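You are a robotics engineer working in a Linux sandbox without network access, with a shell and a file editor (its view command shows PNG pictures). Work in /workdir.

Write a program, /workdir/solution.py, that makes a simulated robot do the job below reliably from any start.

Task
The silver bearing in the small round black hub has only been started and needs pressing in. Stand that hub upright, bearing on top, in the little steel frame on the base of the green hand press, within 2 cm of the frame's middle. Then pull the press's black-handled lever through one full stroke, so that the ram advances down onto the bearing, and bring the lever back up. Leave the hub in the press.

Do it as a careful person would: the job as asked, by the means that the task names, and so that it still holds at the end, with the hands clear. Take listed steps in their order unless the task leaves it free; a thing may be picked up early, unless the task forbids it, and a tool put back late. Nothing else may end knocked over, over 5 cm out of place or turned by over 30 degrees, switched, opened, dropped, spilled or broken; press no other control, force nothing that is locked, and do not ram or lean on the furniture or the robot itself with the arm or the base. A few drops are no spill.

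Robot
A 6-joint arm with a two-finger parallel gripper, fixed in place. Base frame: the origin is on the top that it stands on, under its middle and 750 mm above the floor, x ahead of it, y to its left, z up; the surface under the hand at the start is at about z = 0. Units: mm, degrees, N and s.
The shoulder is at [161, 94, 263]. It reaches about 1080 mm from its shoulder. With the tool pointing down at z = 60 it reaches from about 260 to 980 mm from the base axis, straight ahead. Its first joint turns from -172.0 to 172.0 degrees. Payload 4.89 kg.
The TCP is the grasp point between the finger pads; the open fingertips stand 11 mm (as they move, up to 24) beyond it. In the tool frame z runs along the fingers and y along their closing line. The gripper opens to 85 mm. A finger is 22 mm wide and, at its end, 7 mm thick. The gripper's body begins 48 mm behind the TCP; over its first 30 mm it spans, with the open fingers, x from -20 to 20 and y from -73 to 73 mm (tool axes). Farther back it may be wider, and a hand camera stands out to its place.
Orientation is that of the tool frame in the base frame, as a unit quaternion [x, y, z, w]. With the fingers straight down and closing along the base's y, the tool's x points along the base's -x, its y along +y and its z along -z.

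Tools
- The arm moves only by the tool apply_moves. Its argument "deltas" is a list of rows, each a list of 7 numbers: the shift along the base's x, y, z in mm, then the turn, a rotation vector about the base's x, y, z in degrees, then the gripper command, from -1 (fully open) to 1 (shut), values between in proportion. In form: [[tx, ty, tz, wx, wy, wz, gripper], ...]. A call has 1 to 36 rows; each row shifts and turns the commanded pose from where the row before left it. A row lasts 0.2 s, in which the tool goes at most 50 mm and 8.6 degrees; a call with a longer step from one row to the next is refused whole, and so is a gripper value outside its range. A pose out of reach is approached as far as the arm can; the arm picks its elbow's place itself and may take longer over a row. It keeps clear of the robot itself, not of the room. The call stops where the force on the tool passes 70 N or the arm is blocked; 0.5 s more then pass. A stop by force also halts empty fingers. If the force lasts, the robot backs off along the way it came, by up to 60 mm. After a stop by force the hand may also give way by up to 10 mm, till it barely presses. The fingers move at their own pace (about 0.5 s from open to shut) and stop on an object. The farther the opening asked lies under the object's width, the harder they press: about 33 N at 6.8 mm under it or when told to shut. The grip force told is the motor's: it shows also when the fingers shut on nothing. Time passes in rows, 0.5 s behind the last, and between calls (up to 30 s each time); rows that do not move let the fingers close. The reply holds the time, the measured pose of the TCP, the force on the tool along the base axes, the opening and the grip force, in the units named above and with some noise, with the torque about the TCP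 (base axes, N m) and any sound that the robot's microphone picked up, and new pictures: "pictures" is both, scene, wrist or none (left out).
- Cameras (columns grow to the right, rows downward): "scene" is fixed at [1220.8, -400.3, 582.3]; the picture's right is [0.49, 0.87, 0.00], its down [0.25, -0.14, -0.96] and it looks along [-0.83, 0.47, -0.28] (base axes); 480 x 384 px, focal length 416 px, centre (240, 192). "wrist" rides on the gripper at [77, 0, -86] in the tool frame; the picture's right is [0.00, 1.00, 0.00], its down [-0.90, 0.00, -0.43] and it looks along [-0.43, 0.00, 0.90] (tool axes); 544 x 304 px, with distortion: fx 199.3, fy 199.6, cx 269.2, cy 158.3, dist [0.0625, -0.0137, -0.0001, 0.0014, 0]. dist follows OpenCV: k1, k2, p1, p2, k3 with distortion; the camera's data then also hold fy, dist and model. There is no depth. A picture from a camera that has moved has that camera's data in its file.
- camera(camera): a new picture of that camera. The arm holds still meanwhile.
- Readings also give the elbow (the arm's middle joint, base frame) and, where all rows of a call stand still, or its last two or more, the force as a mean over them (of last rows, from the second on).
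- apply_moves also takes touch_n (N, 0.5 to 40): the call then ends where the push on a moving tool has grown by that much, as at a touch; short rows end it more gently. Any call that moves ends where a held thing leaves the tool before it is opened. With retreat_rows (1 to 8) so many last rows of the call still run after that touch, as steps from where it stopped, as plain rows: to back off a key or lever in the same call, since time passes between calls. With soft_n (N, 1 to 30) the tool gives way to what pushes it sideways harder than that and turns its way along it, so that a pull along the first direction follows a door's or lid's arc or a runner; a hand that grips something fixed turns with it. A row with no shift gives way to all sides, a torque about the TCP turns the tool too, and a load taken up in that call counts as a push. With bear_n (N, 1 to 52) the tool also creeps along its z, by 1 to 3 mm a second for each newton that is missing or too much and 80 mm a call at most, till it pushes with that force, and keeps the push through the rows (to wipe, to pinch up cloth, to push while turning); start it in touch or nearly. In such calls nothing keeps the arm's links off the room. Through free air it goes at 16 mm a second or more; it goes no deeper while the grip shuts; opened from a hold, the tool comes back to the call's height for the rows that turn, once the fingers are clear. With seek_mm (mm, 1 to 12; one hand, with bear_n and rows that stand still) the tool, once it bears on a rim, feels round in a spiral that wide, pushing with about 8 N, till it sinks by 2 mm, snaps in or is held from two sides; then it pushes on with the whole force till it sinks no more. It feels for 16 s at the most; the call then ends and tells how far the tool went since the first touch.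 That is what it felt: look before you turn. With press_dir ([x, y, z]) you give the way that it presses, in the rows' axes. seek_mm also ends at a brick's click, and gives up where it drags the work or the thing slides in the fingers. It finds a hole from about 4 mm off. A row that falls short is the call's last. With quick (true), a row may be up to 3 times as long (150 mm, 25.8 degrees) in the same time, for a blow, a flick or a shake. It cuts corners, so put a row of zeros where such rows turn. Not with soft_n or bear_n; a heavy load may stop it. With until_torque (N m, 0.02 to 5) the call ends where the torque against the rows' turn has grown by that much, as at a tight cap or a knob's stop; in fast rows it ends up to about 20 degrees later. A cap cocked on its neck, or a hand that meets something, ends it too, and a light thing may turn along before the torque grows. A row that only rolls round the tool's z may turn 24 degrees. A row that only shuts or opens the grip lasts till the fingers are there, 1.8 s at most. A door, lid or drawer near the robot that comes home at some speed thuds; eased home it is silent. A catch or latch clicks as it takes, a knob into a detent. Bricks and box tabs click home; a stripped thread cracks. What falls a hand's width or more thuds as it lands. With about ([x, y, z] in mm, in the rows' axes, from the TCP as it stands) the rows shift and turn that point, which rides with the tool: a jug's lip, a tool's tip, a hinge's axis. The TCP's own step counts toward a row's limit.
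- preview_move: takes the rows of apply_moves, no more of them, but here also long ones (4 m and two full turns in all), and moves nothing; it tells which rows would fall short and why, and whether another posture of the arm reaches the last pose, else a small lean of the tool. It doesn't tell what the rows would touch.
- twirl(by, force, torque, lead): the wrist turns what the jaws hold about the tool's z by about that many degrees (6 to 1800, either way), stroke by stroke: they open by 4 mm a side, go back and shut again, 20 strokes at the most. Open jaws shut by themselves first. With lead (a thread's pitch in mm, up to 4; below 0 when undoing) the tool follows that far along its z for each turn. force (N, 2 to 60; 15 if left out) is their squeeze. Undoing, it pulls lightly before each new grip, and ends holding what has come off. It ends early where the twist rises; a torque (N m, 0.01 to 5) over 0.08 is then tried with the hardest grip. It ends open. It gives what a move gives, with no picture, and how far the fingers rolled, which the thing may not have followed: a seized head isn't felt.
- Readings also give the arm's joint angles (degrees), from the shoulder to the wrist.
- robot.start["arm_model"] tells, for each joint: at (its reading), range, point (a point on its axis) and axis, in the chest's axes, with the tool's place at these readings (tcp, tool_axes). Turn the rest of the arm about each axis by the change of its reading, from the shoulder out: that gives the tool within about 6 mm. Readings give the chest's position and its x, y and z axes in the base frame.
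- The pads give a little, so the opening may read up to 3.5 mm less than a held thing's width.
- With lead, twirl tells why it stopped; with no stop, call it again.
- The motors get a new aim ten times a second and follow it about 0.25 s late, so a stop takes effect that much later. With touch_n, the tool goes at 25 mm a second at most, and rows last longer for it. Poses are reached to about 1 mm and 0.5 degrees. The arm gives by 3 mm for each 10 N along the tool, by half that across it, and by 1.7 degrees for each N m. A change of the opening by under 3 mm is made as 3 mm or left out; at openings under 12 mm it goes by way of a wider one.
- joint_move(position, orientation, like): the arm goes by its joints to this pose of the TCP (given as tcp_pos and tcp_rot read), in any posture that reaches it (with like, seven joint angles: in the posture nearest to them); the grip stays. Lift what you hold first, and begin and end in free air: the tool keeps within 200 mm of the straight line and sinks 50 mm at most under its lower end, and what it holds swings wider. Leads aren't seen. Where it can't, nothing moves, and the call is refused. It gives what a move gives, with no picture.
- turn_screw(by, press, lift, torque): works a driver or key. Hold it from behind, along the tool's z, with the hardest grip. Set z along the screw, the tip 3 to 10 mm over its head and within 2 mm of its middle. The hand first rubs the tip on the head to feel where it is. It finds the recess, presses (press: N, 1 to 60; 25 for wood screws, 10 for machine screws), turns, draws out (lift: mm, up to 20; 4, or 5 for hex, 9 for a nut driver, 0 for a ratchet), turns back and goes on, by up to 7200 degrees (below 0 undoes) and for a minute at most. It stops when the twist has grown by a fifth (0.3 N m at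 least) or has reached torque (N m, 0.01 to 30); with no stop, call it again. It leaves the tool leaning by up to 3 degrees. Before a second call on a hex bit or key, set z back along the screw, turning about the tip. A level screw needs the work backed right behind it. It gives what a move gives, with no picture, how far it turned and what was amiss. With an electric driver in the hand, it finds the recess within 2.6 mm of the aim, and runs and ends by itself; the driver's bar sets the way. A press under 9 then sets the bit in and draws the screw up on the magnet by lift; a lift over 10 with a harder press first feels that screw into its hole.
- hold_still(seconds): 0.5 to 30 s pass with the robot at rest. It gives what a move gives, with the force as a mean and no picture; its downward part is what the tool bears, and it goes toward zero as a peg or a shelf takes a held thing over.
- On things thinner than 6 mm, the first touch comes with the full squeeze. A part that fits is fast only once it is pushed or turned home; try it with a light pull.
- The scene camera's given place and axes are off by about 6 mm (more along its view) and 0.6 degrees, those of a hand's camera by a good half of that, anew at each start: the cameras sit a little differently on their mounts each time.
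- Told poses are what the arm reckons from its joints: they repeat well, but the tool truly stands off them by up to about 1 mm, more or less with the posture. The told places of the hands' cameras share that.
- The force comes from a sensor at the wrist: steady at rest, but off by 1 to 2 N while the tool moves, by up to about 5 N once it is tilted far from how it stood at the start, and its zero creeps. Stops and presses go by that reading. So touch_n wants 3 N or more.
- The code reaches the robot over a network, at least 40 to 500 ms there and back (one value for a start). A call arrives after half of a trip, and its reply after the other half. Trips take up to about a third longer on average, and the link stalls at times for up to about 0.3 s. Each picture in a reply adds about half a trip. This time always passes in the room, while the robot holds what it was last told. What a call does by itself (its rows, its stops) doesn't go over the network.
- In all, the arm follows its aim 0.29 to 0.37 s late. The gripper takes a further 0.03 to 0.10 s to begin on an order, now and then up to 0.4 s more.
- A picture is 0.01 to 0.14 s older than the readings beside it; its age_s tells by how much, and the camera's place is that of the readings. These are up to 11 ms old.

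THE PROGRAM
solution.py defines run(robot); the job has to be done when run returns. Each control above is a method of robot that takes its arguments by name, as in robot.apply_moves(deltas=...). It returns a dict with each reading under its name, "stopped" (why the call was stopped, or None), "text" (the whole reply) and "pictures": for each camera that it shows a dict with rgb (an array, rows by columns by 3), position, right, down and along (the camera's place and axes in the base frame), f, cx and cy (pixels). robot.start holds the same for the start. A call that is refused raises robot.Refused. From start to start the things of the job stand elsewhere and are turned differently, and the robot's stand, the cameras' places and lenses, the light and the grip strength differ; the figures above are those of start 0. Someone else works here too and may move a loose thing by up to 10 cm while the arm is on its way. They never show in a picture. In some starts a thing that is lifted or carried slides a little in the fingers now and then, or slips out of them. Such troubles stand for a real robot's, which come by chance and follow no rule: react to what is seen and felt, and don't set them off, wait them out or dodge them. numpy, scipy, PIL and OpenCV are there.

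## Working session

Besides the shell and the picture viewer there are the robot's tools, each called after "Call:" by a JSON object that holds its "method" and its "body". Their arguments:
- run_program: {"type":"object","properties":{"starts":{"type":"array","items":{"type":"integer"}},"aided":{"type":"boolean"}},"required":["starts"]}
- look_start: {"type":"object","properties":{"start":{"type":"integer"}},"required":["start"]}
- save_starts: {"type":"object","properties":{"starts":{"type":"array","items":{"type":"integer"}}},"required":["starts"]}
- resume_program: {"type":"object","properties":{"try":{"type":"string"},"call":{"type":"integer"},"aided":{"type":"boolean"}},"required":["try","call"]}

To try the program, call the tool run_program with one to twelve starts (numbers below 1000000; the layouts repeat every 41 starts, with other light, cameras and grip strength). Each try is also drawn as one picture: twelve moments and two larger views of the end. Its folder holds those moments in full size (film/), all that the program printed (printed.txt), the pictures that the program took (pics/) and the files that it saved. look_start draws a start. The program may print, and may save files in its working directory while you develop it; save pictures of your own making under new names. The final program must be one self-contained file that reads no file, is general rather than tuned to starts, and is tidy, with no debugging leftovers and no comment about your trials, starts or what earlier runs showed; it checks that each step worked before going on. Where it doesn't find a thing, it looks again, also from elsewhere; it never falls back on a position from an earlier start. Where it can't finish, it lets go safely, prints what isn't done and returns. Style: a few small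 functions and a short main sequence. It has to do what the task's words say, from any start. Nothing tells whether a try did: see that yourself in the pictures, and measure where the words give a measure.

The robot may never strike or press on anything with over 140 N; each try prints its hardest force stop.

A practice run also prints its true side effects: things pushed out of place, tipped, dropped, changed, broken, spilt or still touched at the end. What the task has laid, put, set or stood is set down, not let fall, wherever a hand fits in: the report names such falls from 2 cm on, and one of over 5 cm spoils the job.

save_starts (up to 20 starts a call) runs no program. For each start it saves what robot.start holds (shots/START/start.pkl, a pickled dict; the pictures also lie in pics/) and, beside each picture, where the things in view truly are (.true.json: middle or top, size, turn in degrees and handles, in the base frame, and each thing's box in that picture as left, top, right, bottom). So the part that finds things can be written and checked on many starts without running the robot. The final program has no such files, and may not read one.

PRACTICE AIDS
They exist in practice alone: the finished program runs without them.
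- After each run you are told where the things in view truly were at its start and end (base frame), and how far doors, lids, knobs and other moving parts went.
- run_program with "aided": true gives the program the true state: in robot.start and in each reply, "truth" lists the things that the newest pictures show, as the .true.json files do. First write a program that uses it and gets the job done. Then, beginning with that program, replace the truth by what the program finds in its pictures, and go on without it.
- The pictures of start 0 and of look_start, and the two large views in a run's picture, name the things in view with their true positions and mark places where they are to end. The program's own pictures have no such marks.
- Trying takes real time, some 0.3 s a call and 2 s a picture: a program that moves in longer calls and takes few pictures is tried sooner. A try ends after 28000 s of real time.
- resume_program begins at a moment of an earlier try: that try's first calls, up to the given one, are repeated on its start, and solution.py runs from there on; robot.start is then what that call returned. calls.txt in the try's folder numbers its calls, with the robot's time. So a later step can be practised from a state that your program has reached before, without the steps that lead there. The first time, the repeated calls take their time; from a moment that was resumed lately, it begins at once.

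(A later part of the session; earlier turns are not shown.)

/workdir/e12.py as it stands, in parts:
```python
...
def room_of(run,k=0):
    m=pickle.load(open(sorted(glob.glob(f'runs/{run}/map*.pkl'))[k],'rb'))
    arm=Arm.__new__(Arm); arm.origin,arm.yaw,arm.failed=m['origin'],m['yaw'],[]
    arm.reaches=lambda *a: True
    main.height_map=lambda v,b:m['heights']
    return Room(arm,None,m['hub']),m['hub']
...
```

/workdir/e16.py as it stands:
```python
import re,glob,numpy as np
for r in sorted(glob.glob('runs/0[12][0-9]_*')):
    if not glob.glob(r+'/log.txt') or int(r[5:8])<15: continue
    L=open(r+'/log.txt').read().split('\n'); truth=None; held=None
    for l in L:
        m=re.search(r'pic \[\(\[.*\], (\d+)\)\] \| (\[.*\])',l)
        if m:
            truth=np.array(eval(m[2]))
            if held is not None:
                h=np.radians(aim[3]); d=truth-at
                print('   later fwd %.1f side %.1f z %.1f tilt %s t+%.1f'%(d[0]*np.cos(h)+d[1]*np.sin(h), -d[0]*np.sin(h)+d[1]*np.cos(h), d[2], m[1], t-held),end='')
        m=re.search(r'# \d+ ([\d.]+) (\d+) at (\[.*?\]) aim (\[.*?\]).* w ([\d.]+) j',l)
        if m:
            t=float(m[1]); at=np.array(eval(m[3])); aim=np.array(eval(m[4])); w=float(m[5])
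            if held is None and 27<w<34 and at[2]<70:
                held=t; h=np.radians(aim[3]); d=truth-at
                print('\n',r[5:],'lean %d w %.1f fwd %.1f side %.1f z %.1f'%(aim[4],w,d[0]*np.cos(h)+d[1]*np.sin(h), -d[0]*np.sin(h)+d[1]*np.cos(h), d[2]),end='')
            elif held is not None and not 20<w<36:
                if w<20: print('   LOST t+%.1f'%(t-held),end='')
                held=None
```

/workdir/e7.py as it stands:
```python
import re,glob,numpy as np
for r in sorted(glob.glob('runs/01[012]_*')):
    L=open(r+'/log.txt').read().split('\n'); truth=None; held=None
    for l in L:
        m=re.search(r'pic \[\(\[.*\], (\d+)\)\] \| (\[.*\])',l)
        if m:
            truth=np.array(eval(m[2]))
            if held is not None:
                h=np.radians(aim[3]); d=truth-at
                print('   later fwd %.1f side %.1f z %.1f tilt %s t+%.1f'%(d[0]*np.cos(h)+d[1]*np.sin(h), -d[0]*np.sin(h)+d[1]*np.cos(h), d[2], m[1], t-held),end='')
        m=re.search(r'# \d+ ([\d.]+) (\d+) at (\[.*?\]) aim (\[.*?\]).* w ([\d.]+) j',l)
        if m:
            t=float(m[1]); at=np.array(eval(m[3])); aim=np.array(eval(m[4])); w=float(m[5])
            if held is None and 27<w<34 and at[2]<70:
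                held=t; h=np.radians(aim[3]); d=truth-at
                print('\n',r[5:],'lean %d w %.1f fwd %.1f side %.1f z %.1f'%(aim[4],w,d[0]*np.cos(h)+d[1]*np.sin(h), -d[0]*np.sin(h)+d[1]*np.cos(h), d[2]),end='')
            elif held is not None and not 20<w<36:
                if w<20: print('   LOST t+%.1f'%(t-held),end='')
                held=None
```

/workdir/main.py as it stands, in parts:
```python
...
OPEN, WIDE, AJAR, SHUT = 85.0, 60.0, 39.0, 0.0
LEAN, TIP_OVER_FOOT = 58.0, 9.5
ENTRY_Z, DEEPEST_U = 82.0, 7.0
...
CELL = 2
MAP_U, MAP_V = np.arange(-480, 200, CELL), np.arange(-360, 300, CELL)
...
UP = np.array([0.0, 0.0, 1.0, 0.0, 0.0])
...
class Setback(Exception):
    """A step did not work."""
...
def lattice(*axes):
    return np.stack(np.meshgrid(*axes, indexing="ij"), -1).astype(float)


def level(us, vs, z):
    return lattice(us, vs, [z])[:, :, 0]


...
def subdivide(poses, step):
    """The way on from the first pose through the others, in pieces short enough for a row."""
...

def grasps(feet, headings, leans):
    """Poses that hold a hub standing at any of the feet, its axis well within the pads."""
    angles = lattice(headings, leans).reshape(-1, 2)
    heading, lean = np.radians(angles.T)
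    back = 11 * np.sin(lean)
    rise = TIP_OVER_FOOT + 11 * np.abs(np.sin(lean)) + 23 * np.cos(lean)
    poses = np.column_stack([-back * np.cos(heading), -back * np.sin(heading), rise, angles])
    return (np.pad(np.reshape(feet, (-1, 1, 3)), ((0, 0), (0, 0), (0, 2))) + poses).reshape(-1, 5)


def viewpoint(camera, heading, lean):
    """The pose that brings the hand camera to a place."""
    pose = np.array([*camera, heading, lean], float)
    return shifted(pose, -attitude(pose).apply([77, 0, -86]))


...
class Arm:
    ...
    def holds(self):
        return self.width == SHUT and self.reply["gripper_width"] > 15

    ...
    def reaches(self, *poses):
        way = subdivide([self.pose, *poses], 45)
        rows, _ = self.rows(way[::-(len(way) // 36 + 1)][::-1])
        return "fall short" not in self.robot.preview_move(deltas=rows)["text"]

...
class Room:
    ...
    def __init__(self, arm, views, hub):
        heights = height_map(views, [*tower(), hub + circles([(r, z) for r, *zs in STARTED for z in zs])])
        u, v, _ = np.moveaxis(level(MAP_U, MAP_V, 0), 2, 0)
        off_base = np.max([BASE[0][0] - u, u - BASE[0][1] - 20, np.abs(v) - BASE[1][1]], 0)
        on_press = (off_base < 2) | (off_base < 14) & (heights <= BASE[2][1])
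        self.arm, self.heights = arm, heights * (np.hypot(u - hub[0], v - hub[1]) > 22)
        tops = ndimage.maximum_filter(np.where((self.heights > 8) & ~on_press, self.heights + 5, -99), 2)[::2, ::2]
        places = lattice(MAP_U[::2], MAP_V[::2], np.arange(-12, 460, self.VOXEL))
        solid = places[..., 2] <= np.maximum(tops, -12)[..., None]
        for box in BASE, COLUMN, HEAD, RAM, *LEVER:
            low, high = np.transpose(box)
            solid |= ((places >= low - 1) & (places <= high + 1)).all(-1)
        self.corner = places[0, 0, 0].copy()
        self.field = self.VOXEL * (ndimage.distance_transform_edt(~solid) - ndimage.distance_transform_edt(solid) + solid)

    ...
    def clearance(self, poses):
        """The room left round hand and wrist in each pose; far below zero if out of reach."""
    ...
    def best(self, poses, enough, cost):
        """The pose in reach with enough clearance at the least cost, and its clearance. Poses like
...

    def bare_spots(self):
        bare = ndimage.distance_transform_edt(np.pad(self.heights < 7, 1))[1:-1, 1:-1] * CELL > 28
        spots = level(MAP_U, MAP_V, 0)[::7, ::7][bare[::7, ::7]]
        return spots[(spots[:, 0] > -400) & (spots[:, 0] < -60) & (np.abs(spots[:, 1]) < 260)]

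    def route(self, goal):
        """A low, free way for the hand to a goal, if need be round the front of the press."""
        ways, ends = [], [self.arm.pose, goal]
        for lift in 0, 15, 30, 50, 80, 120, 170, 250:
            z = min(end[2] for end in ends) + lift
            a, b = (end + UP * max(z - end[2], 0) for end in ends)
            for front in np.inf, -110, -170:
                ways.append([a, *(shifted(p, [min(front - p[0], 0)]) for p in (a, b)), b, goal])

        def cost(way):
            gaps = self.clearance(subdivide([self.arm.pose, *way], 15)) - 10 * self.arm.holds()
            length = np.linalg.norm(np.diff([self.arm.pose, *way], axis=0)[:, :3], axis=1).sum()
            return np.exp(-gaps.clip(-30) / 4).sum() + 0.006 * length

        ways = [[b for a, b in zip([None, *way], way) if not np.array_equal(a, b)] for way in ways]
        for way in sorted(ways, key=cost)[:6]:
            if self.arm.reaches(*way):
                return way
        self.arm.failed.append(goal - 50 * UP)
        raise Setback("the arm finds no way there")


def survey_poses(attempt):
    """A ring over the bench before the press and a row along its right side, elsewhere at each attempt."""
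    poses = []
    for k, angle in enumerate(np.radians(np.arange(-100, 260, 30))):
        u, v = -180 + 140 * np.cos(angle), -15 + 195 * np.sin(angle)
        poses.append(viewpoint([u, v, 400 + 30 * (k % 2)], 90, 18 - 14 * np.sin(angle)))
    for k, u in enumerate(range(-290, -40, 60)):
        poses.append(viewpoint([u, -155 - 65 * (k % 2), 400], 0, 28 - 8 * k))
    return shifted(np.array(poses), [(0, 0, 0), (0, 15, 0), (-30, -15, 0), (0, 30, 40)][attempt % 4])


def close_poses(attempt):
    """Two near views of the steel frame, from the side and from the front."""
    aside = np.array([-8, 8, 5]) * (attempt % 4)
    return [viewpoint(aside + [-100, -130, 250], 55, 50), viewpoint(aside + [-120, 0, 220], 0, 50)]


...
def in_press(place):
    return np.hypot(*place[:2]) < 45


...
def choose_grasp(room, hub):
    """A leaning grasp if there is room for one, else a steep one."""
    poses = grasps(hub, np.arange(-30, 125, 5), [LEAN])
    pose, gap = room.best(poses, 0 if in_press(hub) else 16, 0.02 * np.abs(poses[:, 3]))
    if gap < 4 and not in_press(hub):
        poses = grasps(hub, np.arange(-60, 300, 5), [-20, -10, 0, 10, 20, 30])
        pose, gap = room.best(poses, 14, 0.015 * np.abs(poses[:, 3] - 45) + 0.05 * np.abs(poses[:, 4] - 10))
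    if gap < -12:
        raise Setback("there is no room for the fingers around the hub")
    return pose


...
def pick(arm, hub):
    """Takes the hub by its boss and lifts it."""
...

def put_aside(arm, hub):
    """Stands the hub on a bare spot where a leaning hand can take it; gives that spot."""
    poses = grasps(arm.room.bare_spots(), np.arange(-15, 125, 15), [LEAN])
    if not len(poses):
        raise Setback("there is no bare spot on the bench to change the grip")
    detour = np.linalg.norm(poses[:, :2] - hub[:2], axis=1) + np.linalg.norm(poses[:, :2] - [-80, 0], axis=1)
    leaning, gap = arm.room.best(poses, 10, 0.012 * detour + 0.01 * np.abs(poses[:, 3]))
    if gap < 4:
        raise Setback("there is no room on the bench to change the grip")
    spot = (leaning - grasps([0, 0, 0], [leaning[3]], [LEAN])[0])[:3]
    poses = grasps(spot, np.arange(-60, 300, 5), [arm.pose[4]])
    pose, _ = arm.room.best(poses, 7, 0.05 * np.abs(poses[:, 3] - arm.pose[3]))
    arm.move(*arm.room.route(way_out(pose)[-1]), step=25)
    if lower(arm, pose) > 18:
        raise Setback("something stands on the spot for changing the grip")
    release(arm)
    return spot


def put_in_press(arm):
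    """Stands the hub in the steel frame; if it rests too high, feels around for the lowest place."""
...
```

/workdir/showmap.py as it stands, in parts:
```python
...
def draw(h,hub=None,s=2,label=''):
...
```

```bash
cd /workdir; sed -e 's#runs/01\[012\]_\*#runs/0[12][0-9]_*#' e7.py | sed -e "s#^    L=open#    if not glob.glob(r+'/log.txt') or int(r[5:8])<15: continue\n    L=open#" > e16.py; python3 e16.py | cut -c1-130 | tail -70
```

```text
 015_start16 lean 20 w 30.0 fwd 4.9 side -0.4 z -35.3   later fwd 4.4 side 0.6 z -38.8 tilt 1 t+4.9
 015_start16 lean 58 w 30.0 fwd 10.5 side 1.2 z -31.0   later fwd 10.3 side 0.9 z -37.0 tilt 13 t+5.3
 015_start17 lean 58 w 30.8 fwd 11.5 side -0.4 z -31.0   later fwd 11.0 side -0.2 z -31.3 tilt 0 t+3.5
 015_start19 lean 58 w 30.0 fwd 11.0 side -0.5 z -30.6   later fwd 10.7 side 0.3 z -30.9 tilt 0 t+5.5
 015_start20 lean 58 w 29.9 fwd 9.7 side 0.2 z -30.7   later fwd 9.6 side -0.1 z -30.7 tilt 0 t+3.6
 015_start21 lean 30 w 30.4 fwd 3.3 side -0.3 z -35.3   later fwd 4.1 side -0.1 z -35.1 tilt 0 t+4.8
 015_start21 lean 58 w 30.4 fwd 6.0 side -0.7 z -31.5   later fwd 6.3 side 0.1 z -31.5 tilt 0 t+5.2
 015_start23 lean 30 w 30.4 fwd 6.0 side -2.2 z -34.7   later fwd 5.5 side -0.5 z -34.6 tilt 0 t+6.1
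 015_start23 lean 58 w 30.1 fwd 9.1 side -0.4 z -31.0   later fwd 9.8 side 0.0 z -31.6 tilt 0 t+6.2
 015_start25 lean 58 w 30.7 fwd 11.7 side 1.5 z -31.3   later fwd 12.4 side 0.4 z -31.4 tilt 0 t+4.0
 015_start26 lean 58 w 30.4 fwd 9.0 side -0.9 z -31.7   later fwd 8.8 side -0.5 z -31.7 tilt 0 t+3.5
 015_start7 lean 20 w 30.8 fwd 4.9 side 0.8 z -34.9   later fwd 4.9 side -0.2 z -34.8 tilt 0 t+5.7
 015_start7 lean 58 w 30.5 fwd 10.6 side -0.4 z -31.1   later fwd 12.2 side 0.3 z -31.9 tilt 0 t+6.2
 015_start9 lean 10 w 30.8 fwd 2.3 side 0.4 z -34.6   later fwd 2.3 side -0.5 z -34.2 tilt 0 t+5.3
 015_start9 lean 58 w 30.8 fwd 12.8 side -0.2 z -31.1   later fwd 13.8 side 0.3 z -32.1 tilt 0 t+6.0
 016_start16 lean 30 w 30.0 fwd 5.4 side 0.8 z -35.0
 016_start16 lean 58 w 30.8 fwd 9.9 side 1.3 z -31.0
 016_start27 lean 58 w 30.4 fwd 7.2 side 0.5 z -31.7   LOST t+1.4
 016_start27 lean 58 w 30.9 fwd 6.3 side 0.5 z -30.8
 016_start28 lean 10 w 30.8 fwd 0.5 side -1.1 z -34.1
 016_start28 lean 58 w 30.4 fwd 6.7 side 0.7 z -31.1
 016_start29 lean -10 w 30.4 fwd -0.2 side -0.5 z -34.2
 016_start29 lean 58 w 30.4 fwd 8.5 side -1.0 z -31.6
 018_start16 lean 58 w 30.0 fwd 9.3 side 1.1 z -31.9
 019_start1230 lean 30 w 30.8 fwd 4.1 side -0.1 z -35.2
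 019_start1230 lean 58 w 30.8 fwd 7.2 side -0.2 z -31.3
 019_start1231 lean 58 w 30.4 fwd 7.3 side 0.0 z -31.0
 019_start1233 lean 10 w 31.0 fwd 1.8 side -0.1 z -34.3
 019_start1233 lean 58 w 31.0 fwd 10.9 side 0.0 z -31.6
 019_start1235 lean 58 w 30.7 fwd 9.0 side -0.1 z -31.1
 019_start1237 lean 10 w 30.8 fwd 1.8 side -0.6 z -34.2
 019_start1237 lean 58 w 30.5 fwd 8.1 side -0.4 z -30.6
 019_start1238 lean -10 w 30.8 fwd -0.6 side 0.4 z -33.8
 019_start1238 lean 58 w 30.8 fwd 10.4 side 1.0 z -31.3
 019_start1239 lean 20 w 30.4 fwd 4.1 side -1.7 z -35.0
 019_start1239 lean 58 w 30.0 fwd 10.9 side 0.1 z -30.6
 019_start1241 lean -20 w 30.7 fwd -1.4 side 1.7 z -34.8
 019_start1241 lean 58 w 30.7 fwd 7.0 side -0.2 z -30.5
 019_start1242 lean -10 w 30.8 fwd -0.2 side -1.1 z -34.1
 019_start1242 lean 58 w 30.4 fwd 8.2 side -0.1 z -31.1
 019_start1244 lean 10 w 30.0 fwd 1.5 side -0.3 z -34.6
 019_start1244 lean 58 w 30.0 fwd 8.0 side 0.0 z -30.4
 019_start1252 lean -10 w 30.8 fwd -0.7 side -0.1 z -33.5
 019_start1252 lean 58 w 30.8 fwd 9.7 side -0.7 z -31.1
 019_start1265 lean 0 w 30.8 fwd 0.4 side 0.4 z -32.6
 019_start1265 lean 58 w 30.8 fwd 11.9 side 0.8 z -31.2
 020_start2052 lean 58 w 30.4 fwd 10.6 side 0.2 z -31.3
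 020_start2054 lean 58 w 30.7 fwd 10.1 side 0.5 z -31.4
 020_start2056 lean 58 w 30.0 fwd 11.2 side -1.2 z -31.2
 020_start2060 lean 10 w 30.8 fwd 2.1 side 0.1 z -34.7
 020_start2060 lean 58 w 30.4 fwd 8.5 side 0.8 z -31.2
 020_start2062 lean -10 w 30.8 fwd 1.1 side -1.2 z -34.2
 020_start2062 lean 58 w 30.0 fwd 9.1 side -0.0 z -30.8
 020_start2063 lean 10 w 30.9 fwd 3.0 side 0.5 z -34.1
 020_start2063 lean 58 w 30.3 fwd 12.8 side 0.2 z -31.0
 020_start2065 lean 20 w 30.8 fwd 4.9 side -0.6 z -35.6
 020_start2065 lean 58 w 30.4 fwd 12.7 side -0.3 z -30.6
 020_start2066 lean 10 w 30.8 fwd 2.3 side 0.7 z -34.5
 020_start2066 lean 58 w 30.8 fwd 7.9 side 0.5 z -31.0
 020_start2068 lean 58 w 30.0 fwd 8.7 side 0.6 z -31.3
 020_start2072 lean -20 w 30.4 fwd -3.1 side 1.9 z -34.7   LOST t+3.9
 020_start2074 lean 10 w 30.8 fwd 1.9 side 0.6 z -34.6
 020_start2074 lean 58 w 30.1 fwd 7.8 side 2.3 z -30.5   LOST t+5.3
 020_start2077 lean 20 w 30.0 fwd 4.0 side 0.3 z -35.1
 020_start2077 lean 58 w 30.0 fwd 9.7 side 0.3 z -30.9
```

```bash
cd /workdir; ls runs/020_start2074/pics | tr '\n' ' ' | cut -c1-900; echo; ls runs/020_start2072/pics | grep png | tr '\n' ' ' | cut -c1-900; sed -n 86,90p runs/020_start2074/calls.txt | cut -c1-400
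```

```text
000_scene.json 000_scene.png 000_wrist.json 000_wrist.png 003_wrist.json 003_wrist.png 007_wrist.json 007_wrist.png 010_wrist.json 010_wrist.png 014_wrist.json 014_wrist.png 017_wrist.json 017_wrist.png 020_wrist.json 020_wrist.png 024_wrist.json 024_wrist.png 027_wrist.json 027_wrist.png 031_wrist.json 031_wrist.png 034_wrist.json 034_wrist.png 038_wrist.json 038_wrist.png 041_wrist.json 041_wrist.png 044_wrist.json 044_wrist.png 048_wrist.json 048_wrist.png 052_wrist.json 052_wrist.png 055_wrist.json 055_wrist.png 058_wrist.json 058_wrist.png 062_wrist.json 062_wrist.png 065_wrist.json 065_wrist.png 069_wrist.json 069_wrist.png 072_wrist.json 072_wrist.png 078_wrist.json 078_wrist.png 096_wrist.json 096_wrist.png 112_wrist.json 112_wrist.png 115_wrist.json 115_wrist.png 118_wrist.json 118_wrist.png 122_wrist.json 122_wrist.png 125_wrist.json 125_wrist.png 128_wrist.json 128_wrist.png 1

000_scene.png 000_wrist.png 003_wrist.png 007_wrist.png 010_wrist.png 014_wrist.png 017_wrist.png 020_wrist.png 024_wrist.png 027_wrist.png 030_wrist.png 034_wrist.png 037_wrist.png 040_wrist.png 044_wrist.png 047_wrist.png 051_wrist.png 054_wrist.png 057_wrist.png 061_wrist.png 064_wrist.png 068_wrist.png 071_wrist.png 078_wrist.png 095_wrist.png 098_wrist.png 101_wrist.png 105_wrist.png 108_wrist.png 111_wrist.png 115_wrist.png 118_wrist.png 121_wrist.png 125_wrist.png 128_wrist.png 131_wrist.png 135_wrist.png 138_wrist.png 141_wrist.png 144_wrist.png 148_wrist.png 151_wrist.png 155_wrist.png 161_wrist.png 169_wrist.png 172_wrist.png 175_wrist.png 178_wrist.png 182_wrist.png 185_wrist.png 188_wrist.png 191_wrist.png 195_wrist.png 198_wrist.png 201_wrist.png 204_wrist.png 208_wrist.png 211_wrist.png 214_wrist.png 217_wrist.png 220_wrist.png 224_wrist.png 227_wrist.png 232_wrist.png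 239_
86 99.6 s preview_move
87 100.0 s preview_move
88 103.2 s apply_moves
89 104.9 s apply_moves
90 106.3 s apply_moves
```

View /workdir/runs/020_start2074/film.png

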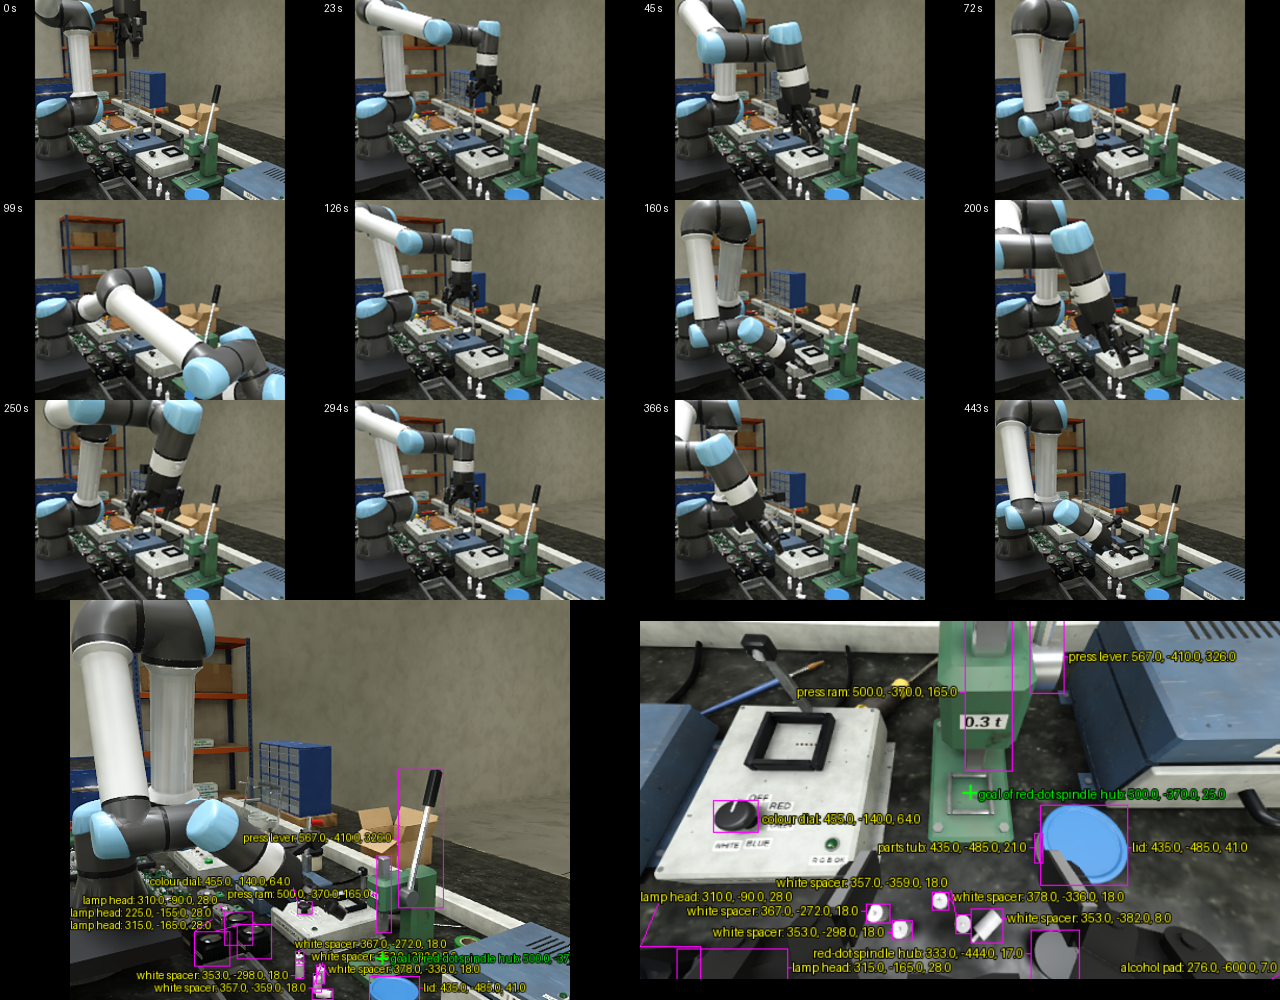

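```bash
cd /workdir; cp main.py main_v5.py; cat e12.py | head -40; cat showmap.py; ls -d runs/01[5-9]* runs/02* | sed 's/runs.//' | tr '\n' ' '
```

```text
from main import *
import main,data,pickle,sys,glob
from dev import load
def room_of(run,k=0):
    m=pickle.load(open(sorted(glob.glob(f'runs/{run}/map*.pkl'))[k],'rb'))
    arm=Arm.__new__(Arm); arm.origin,arm.yaw,arm.failed=m['origin'],m['yaw'],[]
    arm.reaches=lambda *a: True
    main.height_map=lambda v,b:m['heights']
    return Room(arm,None,m['hub']),m['hub']
def parts(room,poses):
    axes = attitude(poses).as_matrix().transpose(0, 2, 1)
    body = np.array([turn(a) @ [38, 0, z] for a in range(0, 360, 30) for z in range(-180, -89, 15)])
    wrist, reached = room.arm.wrist(poses)
    g=[room.distance(p @ axes + poses[:, None, :3]) - m for p, m in ((fill(finger_boxes(AJAR), 11), 0), (fill(HAND, 16), 3), (body, 3))]
    return np.array([*g,room.distance(wrist)-55,reached]).T
if __name__=='__main__':
    room,hub=room_of('019_start1252')
    P=grasps(hub,[65,75,90,105,250,270],[-20,-10,0,10,20])
    for p,g in zip(P,parts(room,P)): print(p[3:].astype(int),g.round().astype(int),end='; ')
import sys,pickle,cv2,numpy as np
from main import MAP_U,MAP_V,CELL
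def draw(h,hub=None,s=2,label=''):
    im=cv2.applyColorMap(np.uint8(np.clip(h/80*255,0,255)),cv2.COLORMAP_TURBO)
    im=cv2.resize(im,None,fx=s,fy=s,interpolation=cv2.INTER_NEAREST)
    if hub is not None: cv2.circle(im,(int((hub[1]-MAP_V[0])/CELL*s+s/2),int((hub[0]-MAP_U[0])/CELL*s+s/2)),int(20/CELL*s),(255,255,255),1)
    im=im[::-1,::-1].copy()
    for u in range(-400,160,100): cv2.putText(im,str(u),(0,int((MAP_U[-1]-u)/CELL*s)+4),0,.4,(255,255,255))
    for v in range(-300,300,100): cv2.putText(im,str(v),(int((MAP_V[-1]-v)/CELL*s)-10,12),0,.4,(255,255,255))
    cv2.putText(im,label,(50,im.shape[0]-8),0,.6,(255,255,255))
    return im
if __name__=='__main__':
    ims=[]
    for f in sys.argv[2:]:
        d=pickle.load(open(f,'rb')); ims.append(draw(d['heights'],d['hub'],label=f[5:]))
    while len(ims)%3 and len(ims)>3: ims.append(ims[0]*0)
    cv2.imwrite(sys.argv[1],np.vstack([np.hstack(ims[i:i+3]) for i in range(0,len(ims),3)]))
015_start16 015_start17 015_start19 015_start20 015_start21 015_start23 015_start25 015_start26 015_start7 015_start9 016_start16 016_start27 016_start28 016_start29 017_start16 018_start16 019_start1230 019_start1231 019_start1233 019_start1235 019_start1237 019_start1238 019_start1239 019_start1241 019_start1242 019_start1244 019_start1252 019_start1265 020_start2052 020_start2054 020_start2056 020_start2060 020_start2062 020_start2063 020_start2065 020_start2066 020_start2068 020_start2072 020_start2074 020_start2077 
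```

```bash
cd /workdir; cat > e17.py <<'E'
# offline: plan the carries on saved maps, draw them
from main import *
import main,glob,sys,time,os
from e12 import room_of
from showmap import draw
def layouts():
    d={}
    for r in sorted(glob.glob('runs/0[12]*_start*')):
        if int(r[5:8])>=15 and int(r[5:8]) not in (17,18) and glob.glob(r+'/map*.pkl'): d[int(r.split('start')[1])%41]=r[5:]
    return [d[k] for k in sorted(d)]
def plan(run):
    room,hub=room_of(run); arm=room.arm; arm.room=room; hub=hub*[1,1,0]
    legs=[]; arm.width=AJAR; arm.holds=lambda: arm.width==SHUT; arm.reply=dict(gripper_width=30)
    arm.pose=close_poses(0)[1]
    def move(*poses,**k):
        way=np.array(subdivide([arm.pose,*poses],4))
        if arm.holds(): legs[-1].append(way)
        arm.pose=np.array(poses[-1])
    def grip(w):
        arm.width=w
        if w==SHUT: legs.append([])
    arm.move,arm.grip=move,grip
    main.last_look=lambda *a: np.zeros(2)
    def lower(arm,pose): move(pose); return 0
    main.lower=lower
    for _ in range(3):
        pick(arm,hub)
        hub = put_in_press(arm) if arm.pose[4] > LEAN - 10 else put_aside(arm, hub)
        if in_press(hub): break
    return room,[np.concatenate(l) for l in legs]
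def feet(way): return np.array([(p-grasps([0,0,0],[p[3]],[p[4]])[0])[:3] for p in way])
if __name__=='__main__':
    ims=[];T=[]
    for run in layouts():
        t=time.time()
        try: room,legs=plan(run)
        except Setback as e: print(run,e); continue
        im=draw(room.heights,None,2)
        free=ndimage.distance_transform_edt(room.heights<7)*CELL
        L=H=0;top=0;gap=99;hs=0
        for way in legs:
            f=feet(way); d=np.linalg.norm(np.diff(f[:,:2],axis=0),axis=1)
            fr=ndimage.map_coordinates(free,[(f[1:,0]-MAP_U[0])/2,(f[1:,1]-MAP_V[0])/2],order=1)
            onp=(f[1:,0]>-84)&(abs(f[1:,1])<30)
            L+=d.sum();H+=d[(fr<20)&~onp].sum();top=max(top,f[:,2].max());hs+=(d*f[1:,2]).sum()
            gap=min(gap,room.clearance(way[1:][(f[1:,2]>48)&~onp]).min())
            for p in f: cv2.circle(im,(int(MAP_V[-1]-p[1]),int(MAP_U[-1]-p[0])),2,(255,255,255) if p[2]<60 else (0,255,255) if p[2]<85 else (0,0,255),-1)
        im=im[130:520,40:560].copy(); cv2.putText(im,run,(5,380),0,.7,(255,255,255),2); ims.append(cv2.resize(im,None,fx=.6,fy=.6,interpolation=cv2.INTER_AREA))
        T.append([L,H,top,hs/L,gap,time.time()-t]); print(run[9:],len(legs),np.round(T[-1]).astype(int).tolist(),end='; ')
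    print('\nmean len, over clutter, top, mean h, gap, s',np.mean(T,0).round(1))
    while len(ims)%5: ims.append(ims[0]*0)
    cv2.imwrite('tmp/routes.jpg',np.vstack([np.hstack(ims[i:i+5]) for i in range(0,len(ims),5)]))
E
python3 e17.py
```

```text
Traceback (most recent call last):
  File "/workdir/e17.py", line 36, in <module>
    try: room,legs=plan(run)
                   ~~~~^^^^^
  File "/workdir/e17.py", line 12, in plan
    room,hub=room_of(run); arm=room.arm; arm.room=room; hub=hub*[1,1,0]
             ~~~~~~~^^^^^
  File "/workdir/e12.py", line 9, in room_of
    return Room(arm,None,m['hub']),m['hub']
           ~~~~^^^^^^^^^^^^^^^^^^^
  File "/workdir/main.py", line 530, in __init__
    on_press = (off_base < 2) | (off_base < 14) & (heights <= BASE[2][1])
                                ~~~~~~~~~~~~~~~~^~~~~~~~~~~~~~~~~~~~~~~~~
ValueError: operands could not be broadcast together with shapes (340,330) (320,330) 
```

View /workdir/tmp/routes.jpg

```text
The path /workdir/tmp/routes.jpg does not exist. Please provide a valid path.
```

```bash
cd /workdir; sed -i "s/main.height_map=lambda v,b:m\['heights'\]/main.height_map=lambda v,b:np.pad(m['heights'],((0,len(MAP_U)-len(m['heights'])),(0,0)),mode='edge')/" e12.py; python3 e17.py
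```

```text
1230 2 [191, 51, 51, 51, 32, 2]; 1231 1 [165, 20, 51, 51, 32, 1]; 2052 1 [148, 31, 51, 51, -965, 1]; 1233 2 [197, 54, 51, 51, 28, 1]; 2054 1 [152, 35, 51, 51, 29, 1]; 1235 1 [369, 163, 51, 51, 29, 1]; 2056 1 [204, 61, 51, 51, 27, 1]; 1237 2 [454, 143, 65, 55, 23, 2]; 1238 2 [504, 239, 51, 50, 15, 2]; 1239 2 [360, 129, 65, 56, 24, 2]; 2060 2 [203, 34, 51, 51, 27, 1]; 1241 2 [270, 112, 51, 50, 20, 2]; 2062 2 [587, 259, 130, 75, 19, 2]; 2063 2 [454, 169, 100, 78, 18, 2]; 1244 2 [331, 170, 51, 50, 32, 2]; 2065 2 [287, 106, 51, 50, 28, 2]; 2066 2 [450, 165, 65, 56, 23, 2]; 17 1 [136, 27, 51, 51, 29, 1]; 2068 1 [362, 174, 51, 51, 28, 1]; 19 1 [249, 95, 65, 61, 26, 1]; 20 1 [204, 73, 51, 51, 28, 1]; 21 2 [372, 132, 65, 56, 29, 2]; 2072 2 [344, 180, 100, 80, 16, 2]; 23 2 [479, 167, 65, 56, 21, 2]; 2074 2 [591, 216, 100, 76, 23, 2]; 25 1 [161, 55, 51, 51, 28, 1]; 26 2 [234, 20, 51, 50, 28, 2]; 2077 2 [402, 199, 51, 51, 28, 2]; 28 2 [342, 189, 51, 50, 32, 2]; 29 2 [472, 260, 65, 55, 13, 2]; 1265 2 [401, 138, 65, 56, 25, 2]; 
mean len, over clutter, top, mean h, gap, s [325.  124.7  61.9  55.6  -6.6   1.5]
```

View /workdir/tmp/routes.jpg

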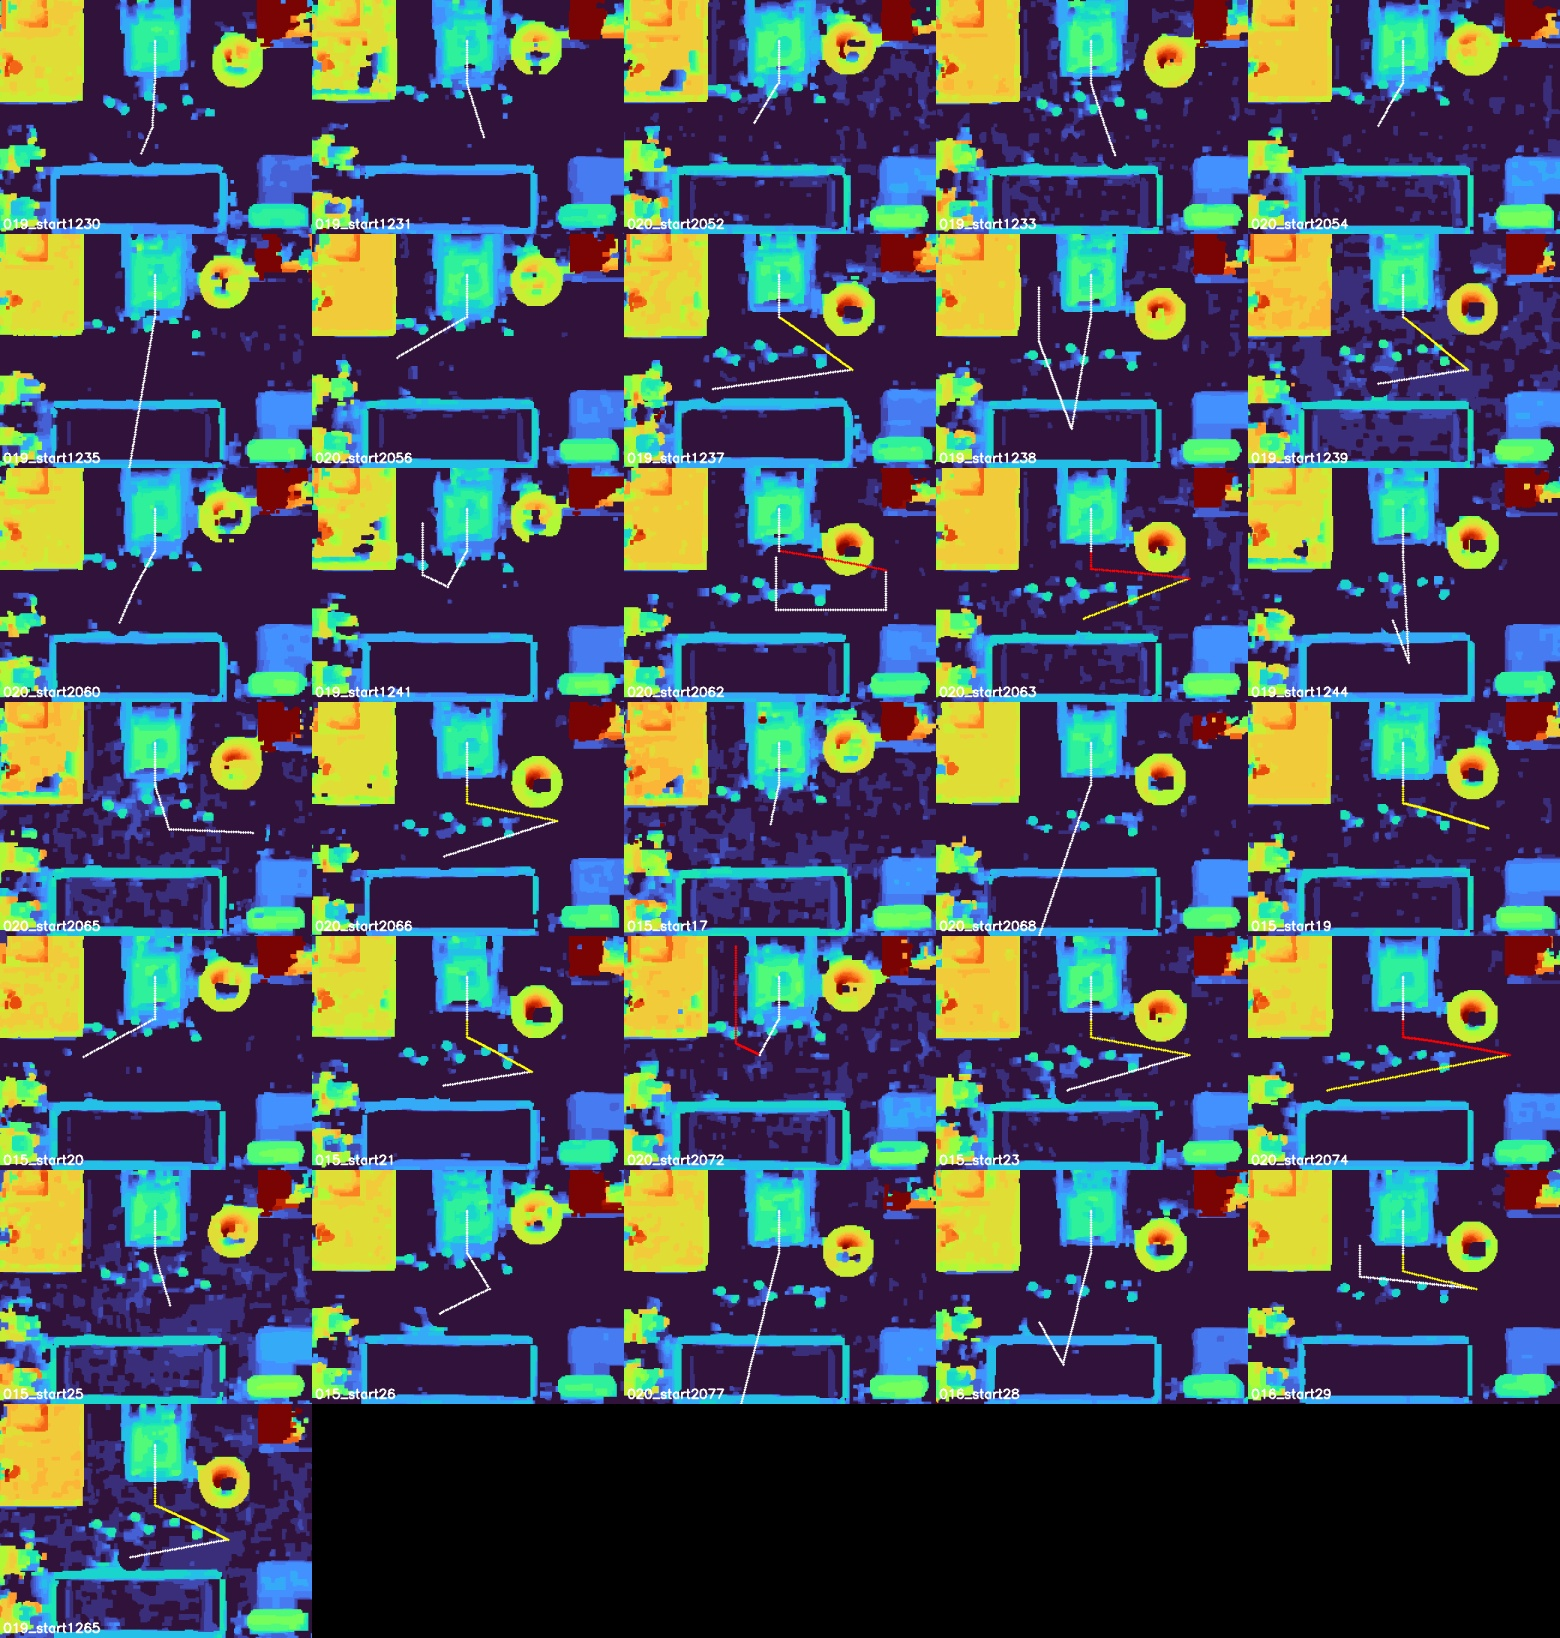

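```bash
cd /workdir; python3 - <<'E'
s=open('main.py').read()
a=s.index('def grasps(feet'); b=s.index('def viewpoint')
s=s[:a]+'''def over_foot(poses):
    """From the foot of a held hub to the TCP, such that the hub's axis lies well within the pads."""
    heading, lean = np.radians(poses[..., 3]), np.radians(poses[..., 4])
    back = 11 * np.sin(lean)
    rise = TIP_OVER_FOOT + np.abs(back) + 23 * np.cos(lean)
    return np.stack([-back * np.cos(heading), -back * np.sin(heading), rise, 0 * lean, 0 * lean], -1)


def grasps(feet, headings, leans):
    """Poses that hold a hub standing at any of the feet."""
    poses = np.array([[*foot, heading, lean] for foot in feet for heading in headings for lean in leans], float)
    return poses + over_foot(poses)


'''+s[b:]
s=s.replace("grasps(hub, np","grasps([hub], np").replace("grasps(spot, np","grasps([spot], np")
s=s.replace("(leaning - grasps([0, 0, 0], [leaning[3]], [LEAN])[0])[:3]","(leaning - over_foot(leaning))[:3]")
a=s.index('    def bare_spots'); b=s.index('def survey_poses')
s=s[:a]+'''    def bare_spots(self):
        spots = level(MAP_U, MAP_V, 0)[::7, ::7][self.bare[::7, ::7] > 28]
        return spots[(spots[:, 0] > -400) & (spots[:, 0] < -60) & (np.abs(spots[:, 1]) < 260)]

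    def exposure(self, a, b):
        """How far the hub travels between poses; what lies high or over other things counts for more."""
        poses = np.linspace(a, b, 40)
        u, v, z = np.moveaxis(poses - over_foot(poses), -1, 0)[:3]
        bare = ndimage.map_coordinates(self.bare, [(u - MAP_U[0]) / CELL, (v - MAP_V[0]) / CELL], order=1)
        return np.linalg.norm((b - a)[..., :3], axis=-1) * (np.clip(2.5 - bare / 12, 0, 1) + z / 300).mean(0)

    def route(self, goal):
        """A low, free way for the hand to a goal, straight or by a corner before the press. The hub
        is carried over bare bench as far as can be."""
        start, ways = self.arm.pose, []
        for lift in 0, 15, 30, 50, 80, 120, 170, 250:
            a, b = (end + UP * max(min(start[2], goal[2]) + lift - end[2], 0) for end in (start, goal))
            for corner in (a + b)[:2] / 2, *lattice(range(-195, -90, 25), range(-165, 160, 40)).reshape(-1, 2):
                ways += [[start, a, [*corner, *(a + share * (b - a))[2:]], b, goal] for share in (0.5, 0, 1)]
        ways = np.array(ways)
        legs = ways[:, :-1], ways[:, 1:]
        costs = 0.03 * (self.exposure(*legs) if self.arm.holds() else np.linalg.norm(np.subtract(*legs), axis=2) / 5).sum(1)
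        checked = set()
        for _ in range(6):
            while (index := costs.argmin()) not in checked:
                gaps = self.clearance(subdivide(ways[index], 15)) - 7 * self.arm.holds()
                costs[index] += np.exp(-gaps.clip(-30) / 4).sum()
                checked.add(index)
            if self.arm.reaches(*ways[index, 1:]):
                return ways[index, 1:][np.diff(ways[index], axis=0).any(1)]
            costs += 1e6 * (np.abs(ways - ways[index]).max((1, 2)) < 45)
        self.arm.failed.append(goal - 50 * UP)
        raise Setback("the arm finds no way there")


'''+s[b:]
s=s.replace('''        self.arm, self.heights = arm, heights * (np.hypot(u - hub[0], v - hub[1]) > 22)
''','''        self.arm, self.heights = arm, heights * (np.hypot(u - hub[0], v - hub[1]) > 22)
        self.bare = CELL * ndimage.distance_transform_edt(self.heights < 10)
''')
s=s.replace('''    detour = np.linalg.norm(poses[:, :2] - hub[:2], axis=1) + np.linalg.norm(poses[:, :2] - [-80, 0], axis=1)
    leaning, gap = arm.room.best(poses, 10, 0.012 * detour + 0.01 * np.abs(poses[:, 3]))''','''    detour = sum(arm.room.exposure(end, poses + 50 * UP) for end in (arm.pose, np.array([-80, 0, ENTRY_Z, 0, LEAN])))
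    leaning, gap = arm.room.best(poses, 10, 0.025 * detour + 0.01 * np.abs(poses[:, 3]))''')
s=s.replace("def put_aside(arm, hub):","def put_aside(arm):").replace("put_aside(arm, hub)","put_aside(arm)")
open('main.py','w').write(s)
s=open('e17.py').read()
s=s.replace("put_aside(arm, hub)","put_aside(arm)").replace("np.array([(p-grasps([0,0,0],[p[3]],[p[4]])[0])[:3] for p in way])","(way-over_foot(way))[:,:3]")
open('e17.py','w').write(s)
E
python3 e17.py
```

```text
1230 2 [191, 52, 51, 50, 32, 1]; 1231 1 [165, 20, 51, 51, 32, 1]; 2052 1 [148, 32, 51, 51, -964, 10]; 1233 2 [197, 54, 51, 51, 28, 1]; 2054 1 [182, 31, 51, 51, 28, 1]; 1235 1 [371, 155, 51, 50, 28, 1]; 2056 1 [256, 27, 51, 51, 29, 1]; 1237 2 [469, 110, 65, 55, 23, 1]; 1238 2 [505, 224, 51, 50, 12, 2]; 1239 2 [460, 55, 51, 50, 28, 1]; 2060 2 [247, 18, 51, 50, 27, 1]; 1241 2 [297, 97, 51, 50, 20, 2]; 2062 2 [469, 153, 51, 51, 15, 2]; 2063 2 [443, 63, 65, 56, 19, 2]; 1244 2 [399, 83, 51, 51, 14, 1]; 2065 2 [294, 54, 51, 50, 28, 1]; 2066 2 [416, 75, 51, 51, 16, 2]; 17 1 [142, 26, 51, 51, 28, 1]; 2068 1 [367, 168, 51, 50, 28, 1]; 19 1 [230, 47, 51, 51, 18, 1]; 20 1 [259, 31, 51, 51, 29, 1]; 21 2 [406, 71, 51, 51, 19, 1]; 2072 2 [454, 114, 51, 50, 14, 2]; 23 2 [478, 115, 51, 51, 17, 2]; 2074 2 [479, 150, 51, 50, 19, 1]; 25 1 [161, 55, 51, 51, 28, 1]; 26 2 [241, 20, 51, 50, 28, 1]; 2077 2 [411, 182, 51, 50, 28, 1]; 28 2 [463, 59, 51, 50, 14, 1]; 29 2 [425, 152, 51, 50, 13, 2]; 1265 2 [406, 35, 65, 56, 18, 2]; 
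mean len, over clutter, top, mean h, gap, s [336.5  81.5  52.3  51.   -9.2   1.7]
```

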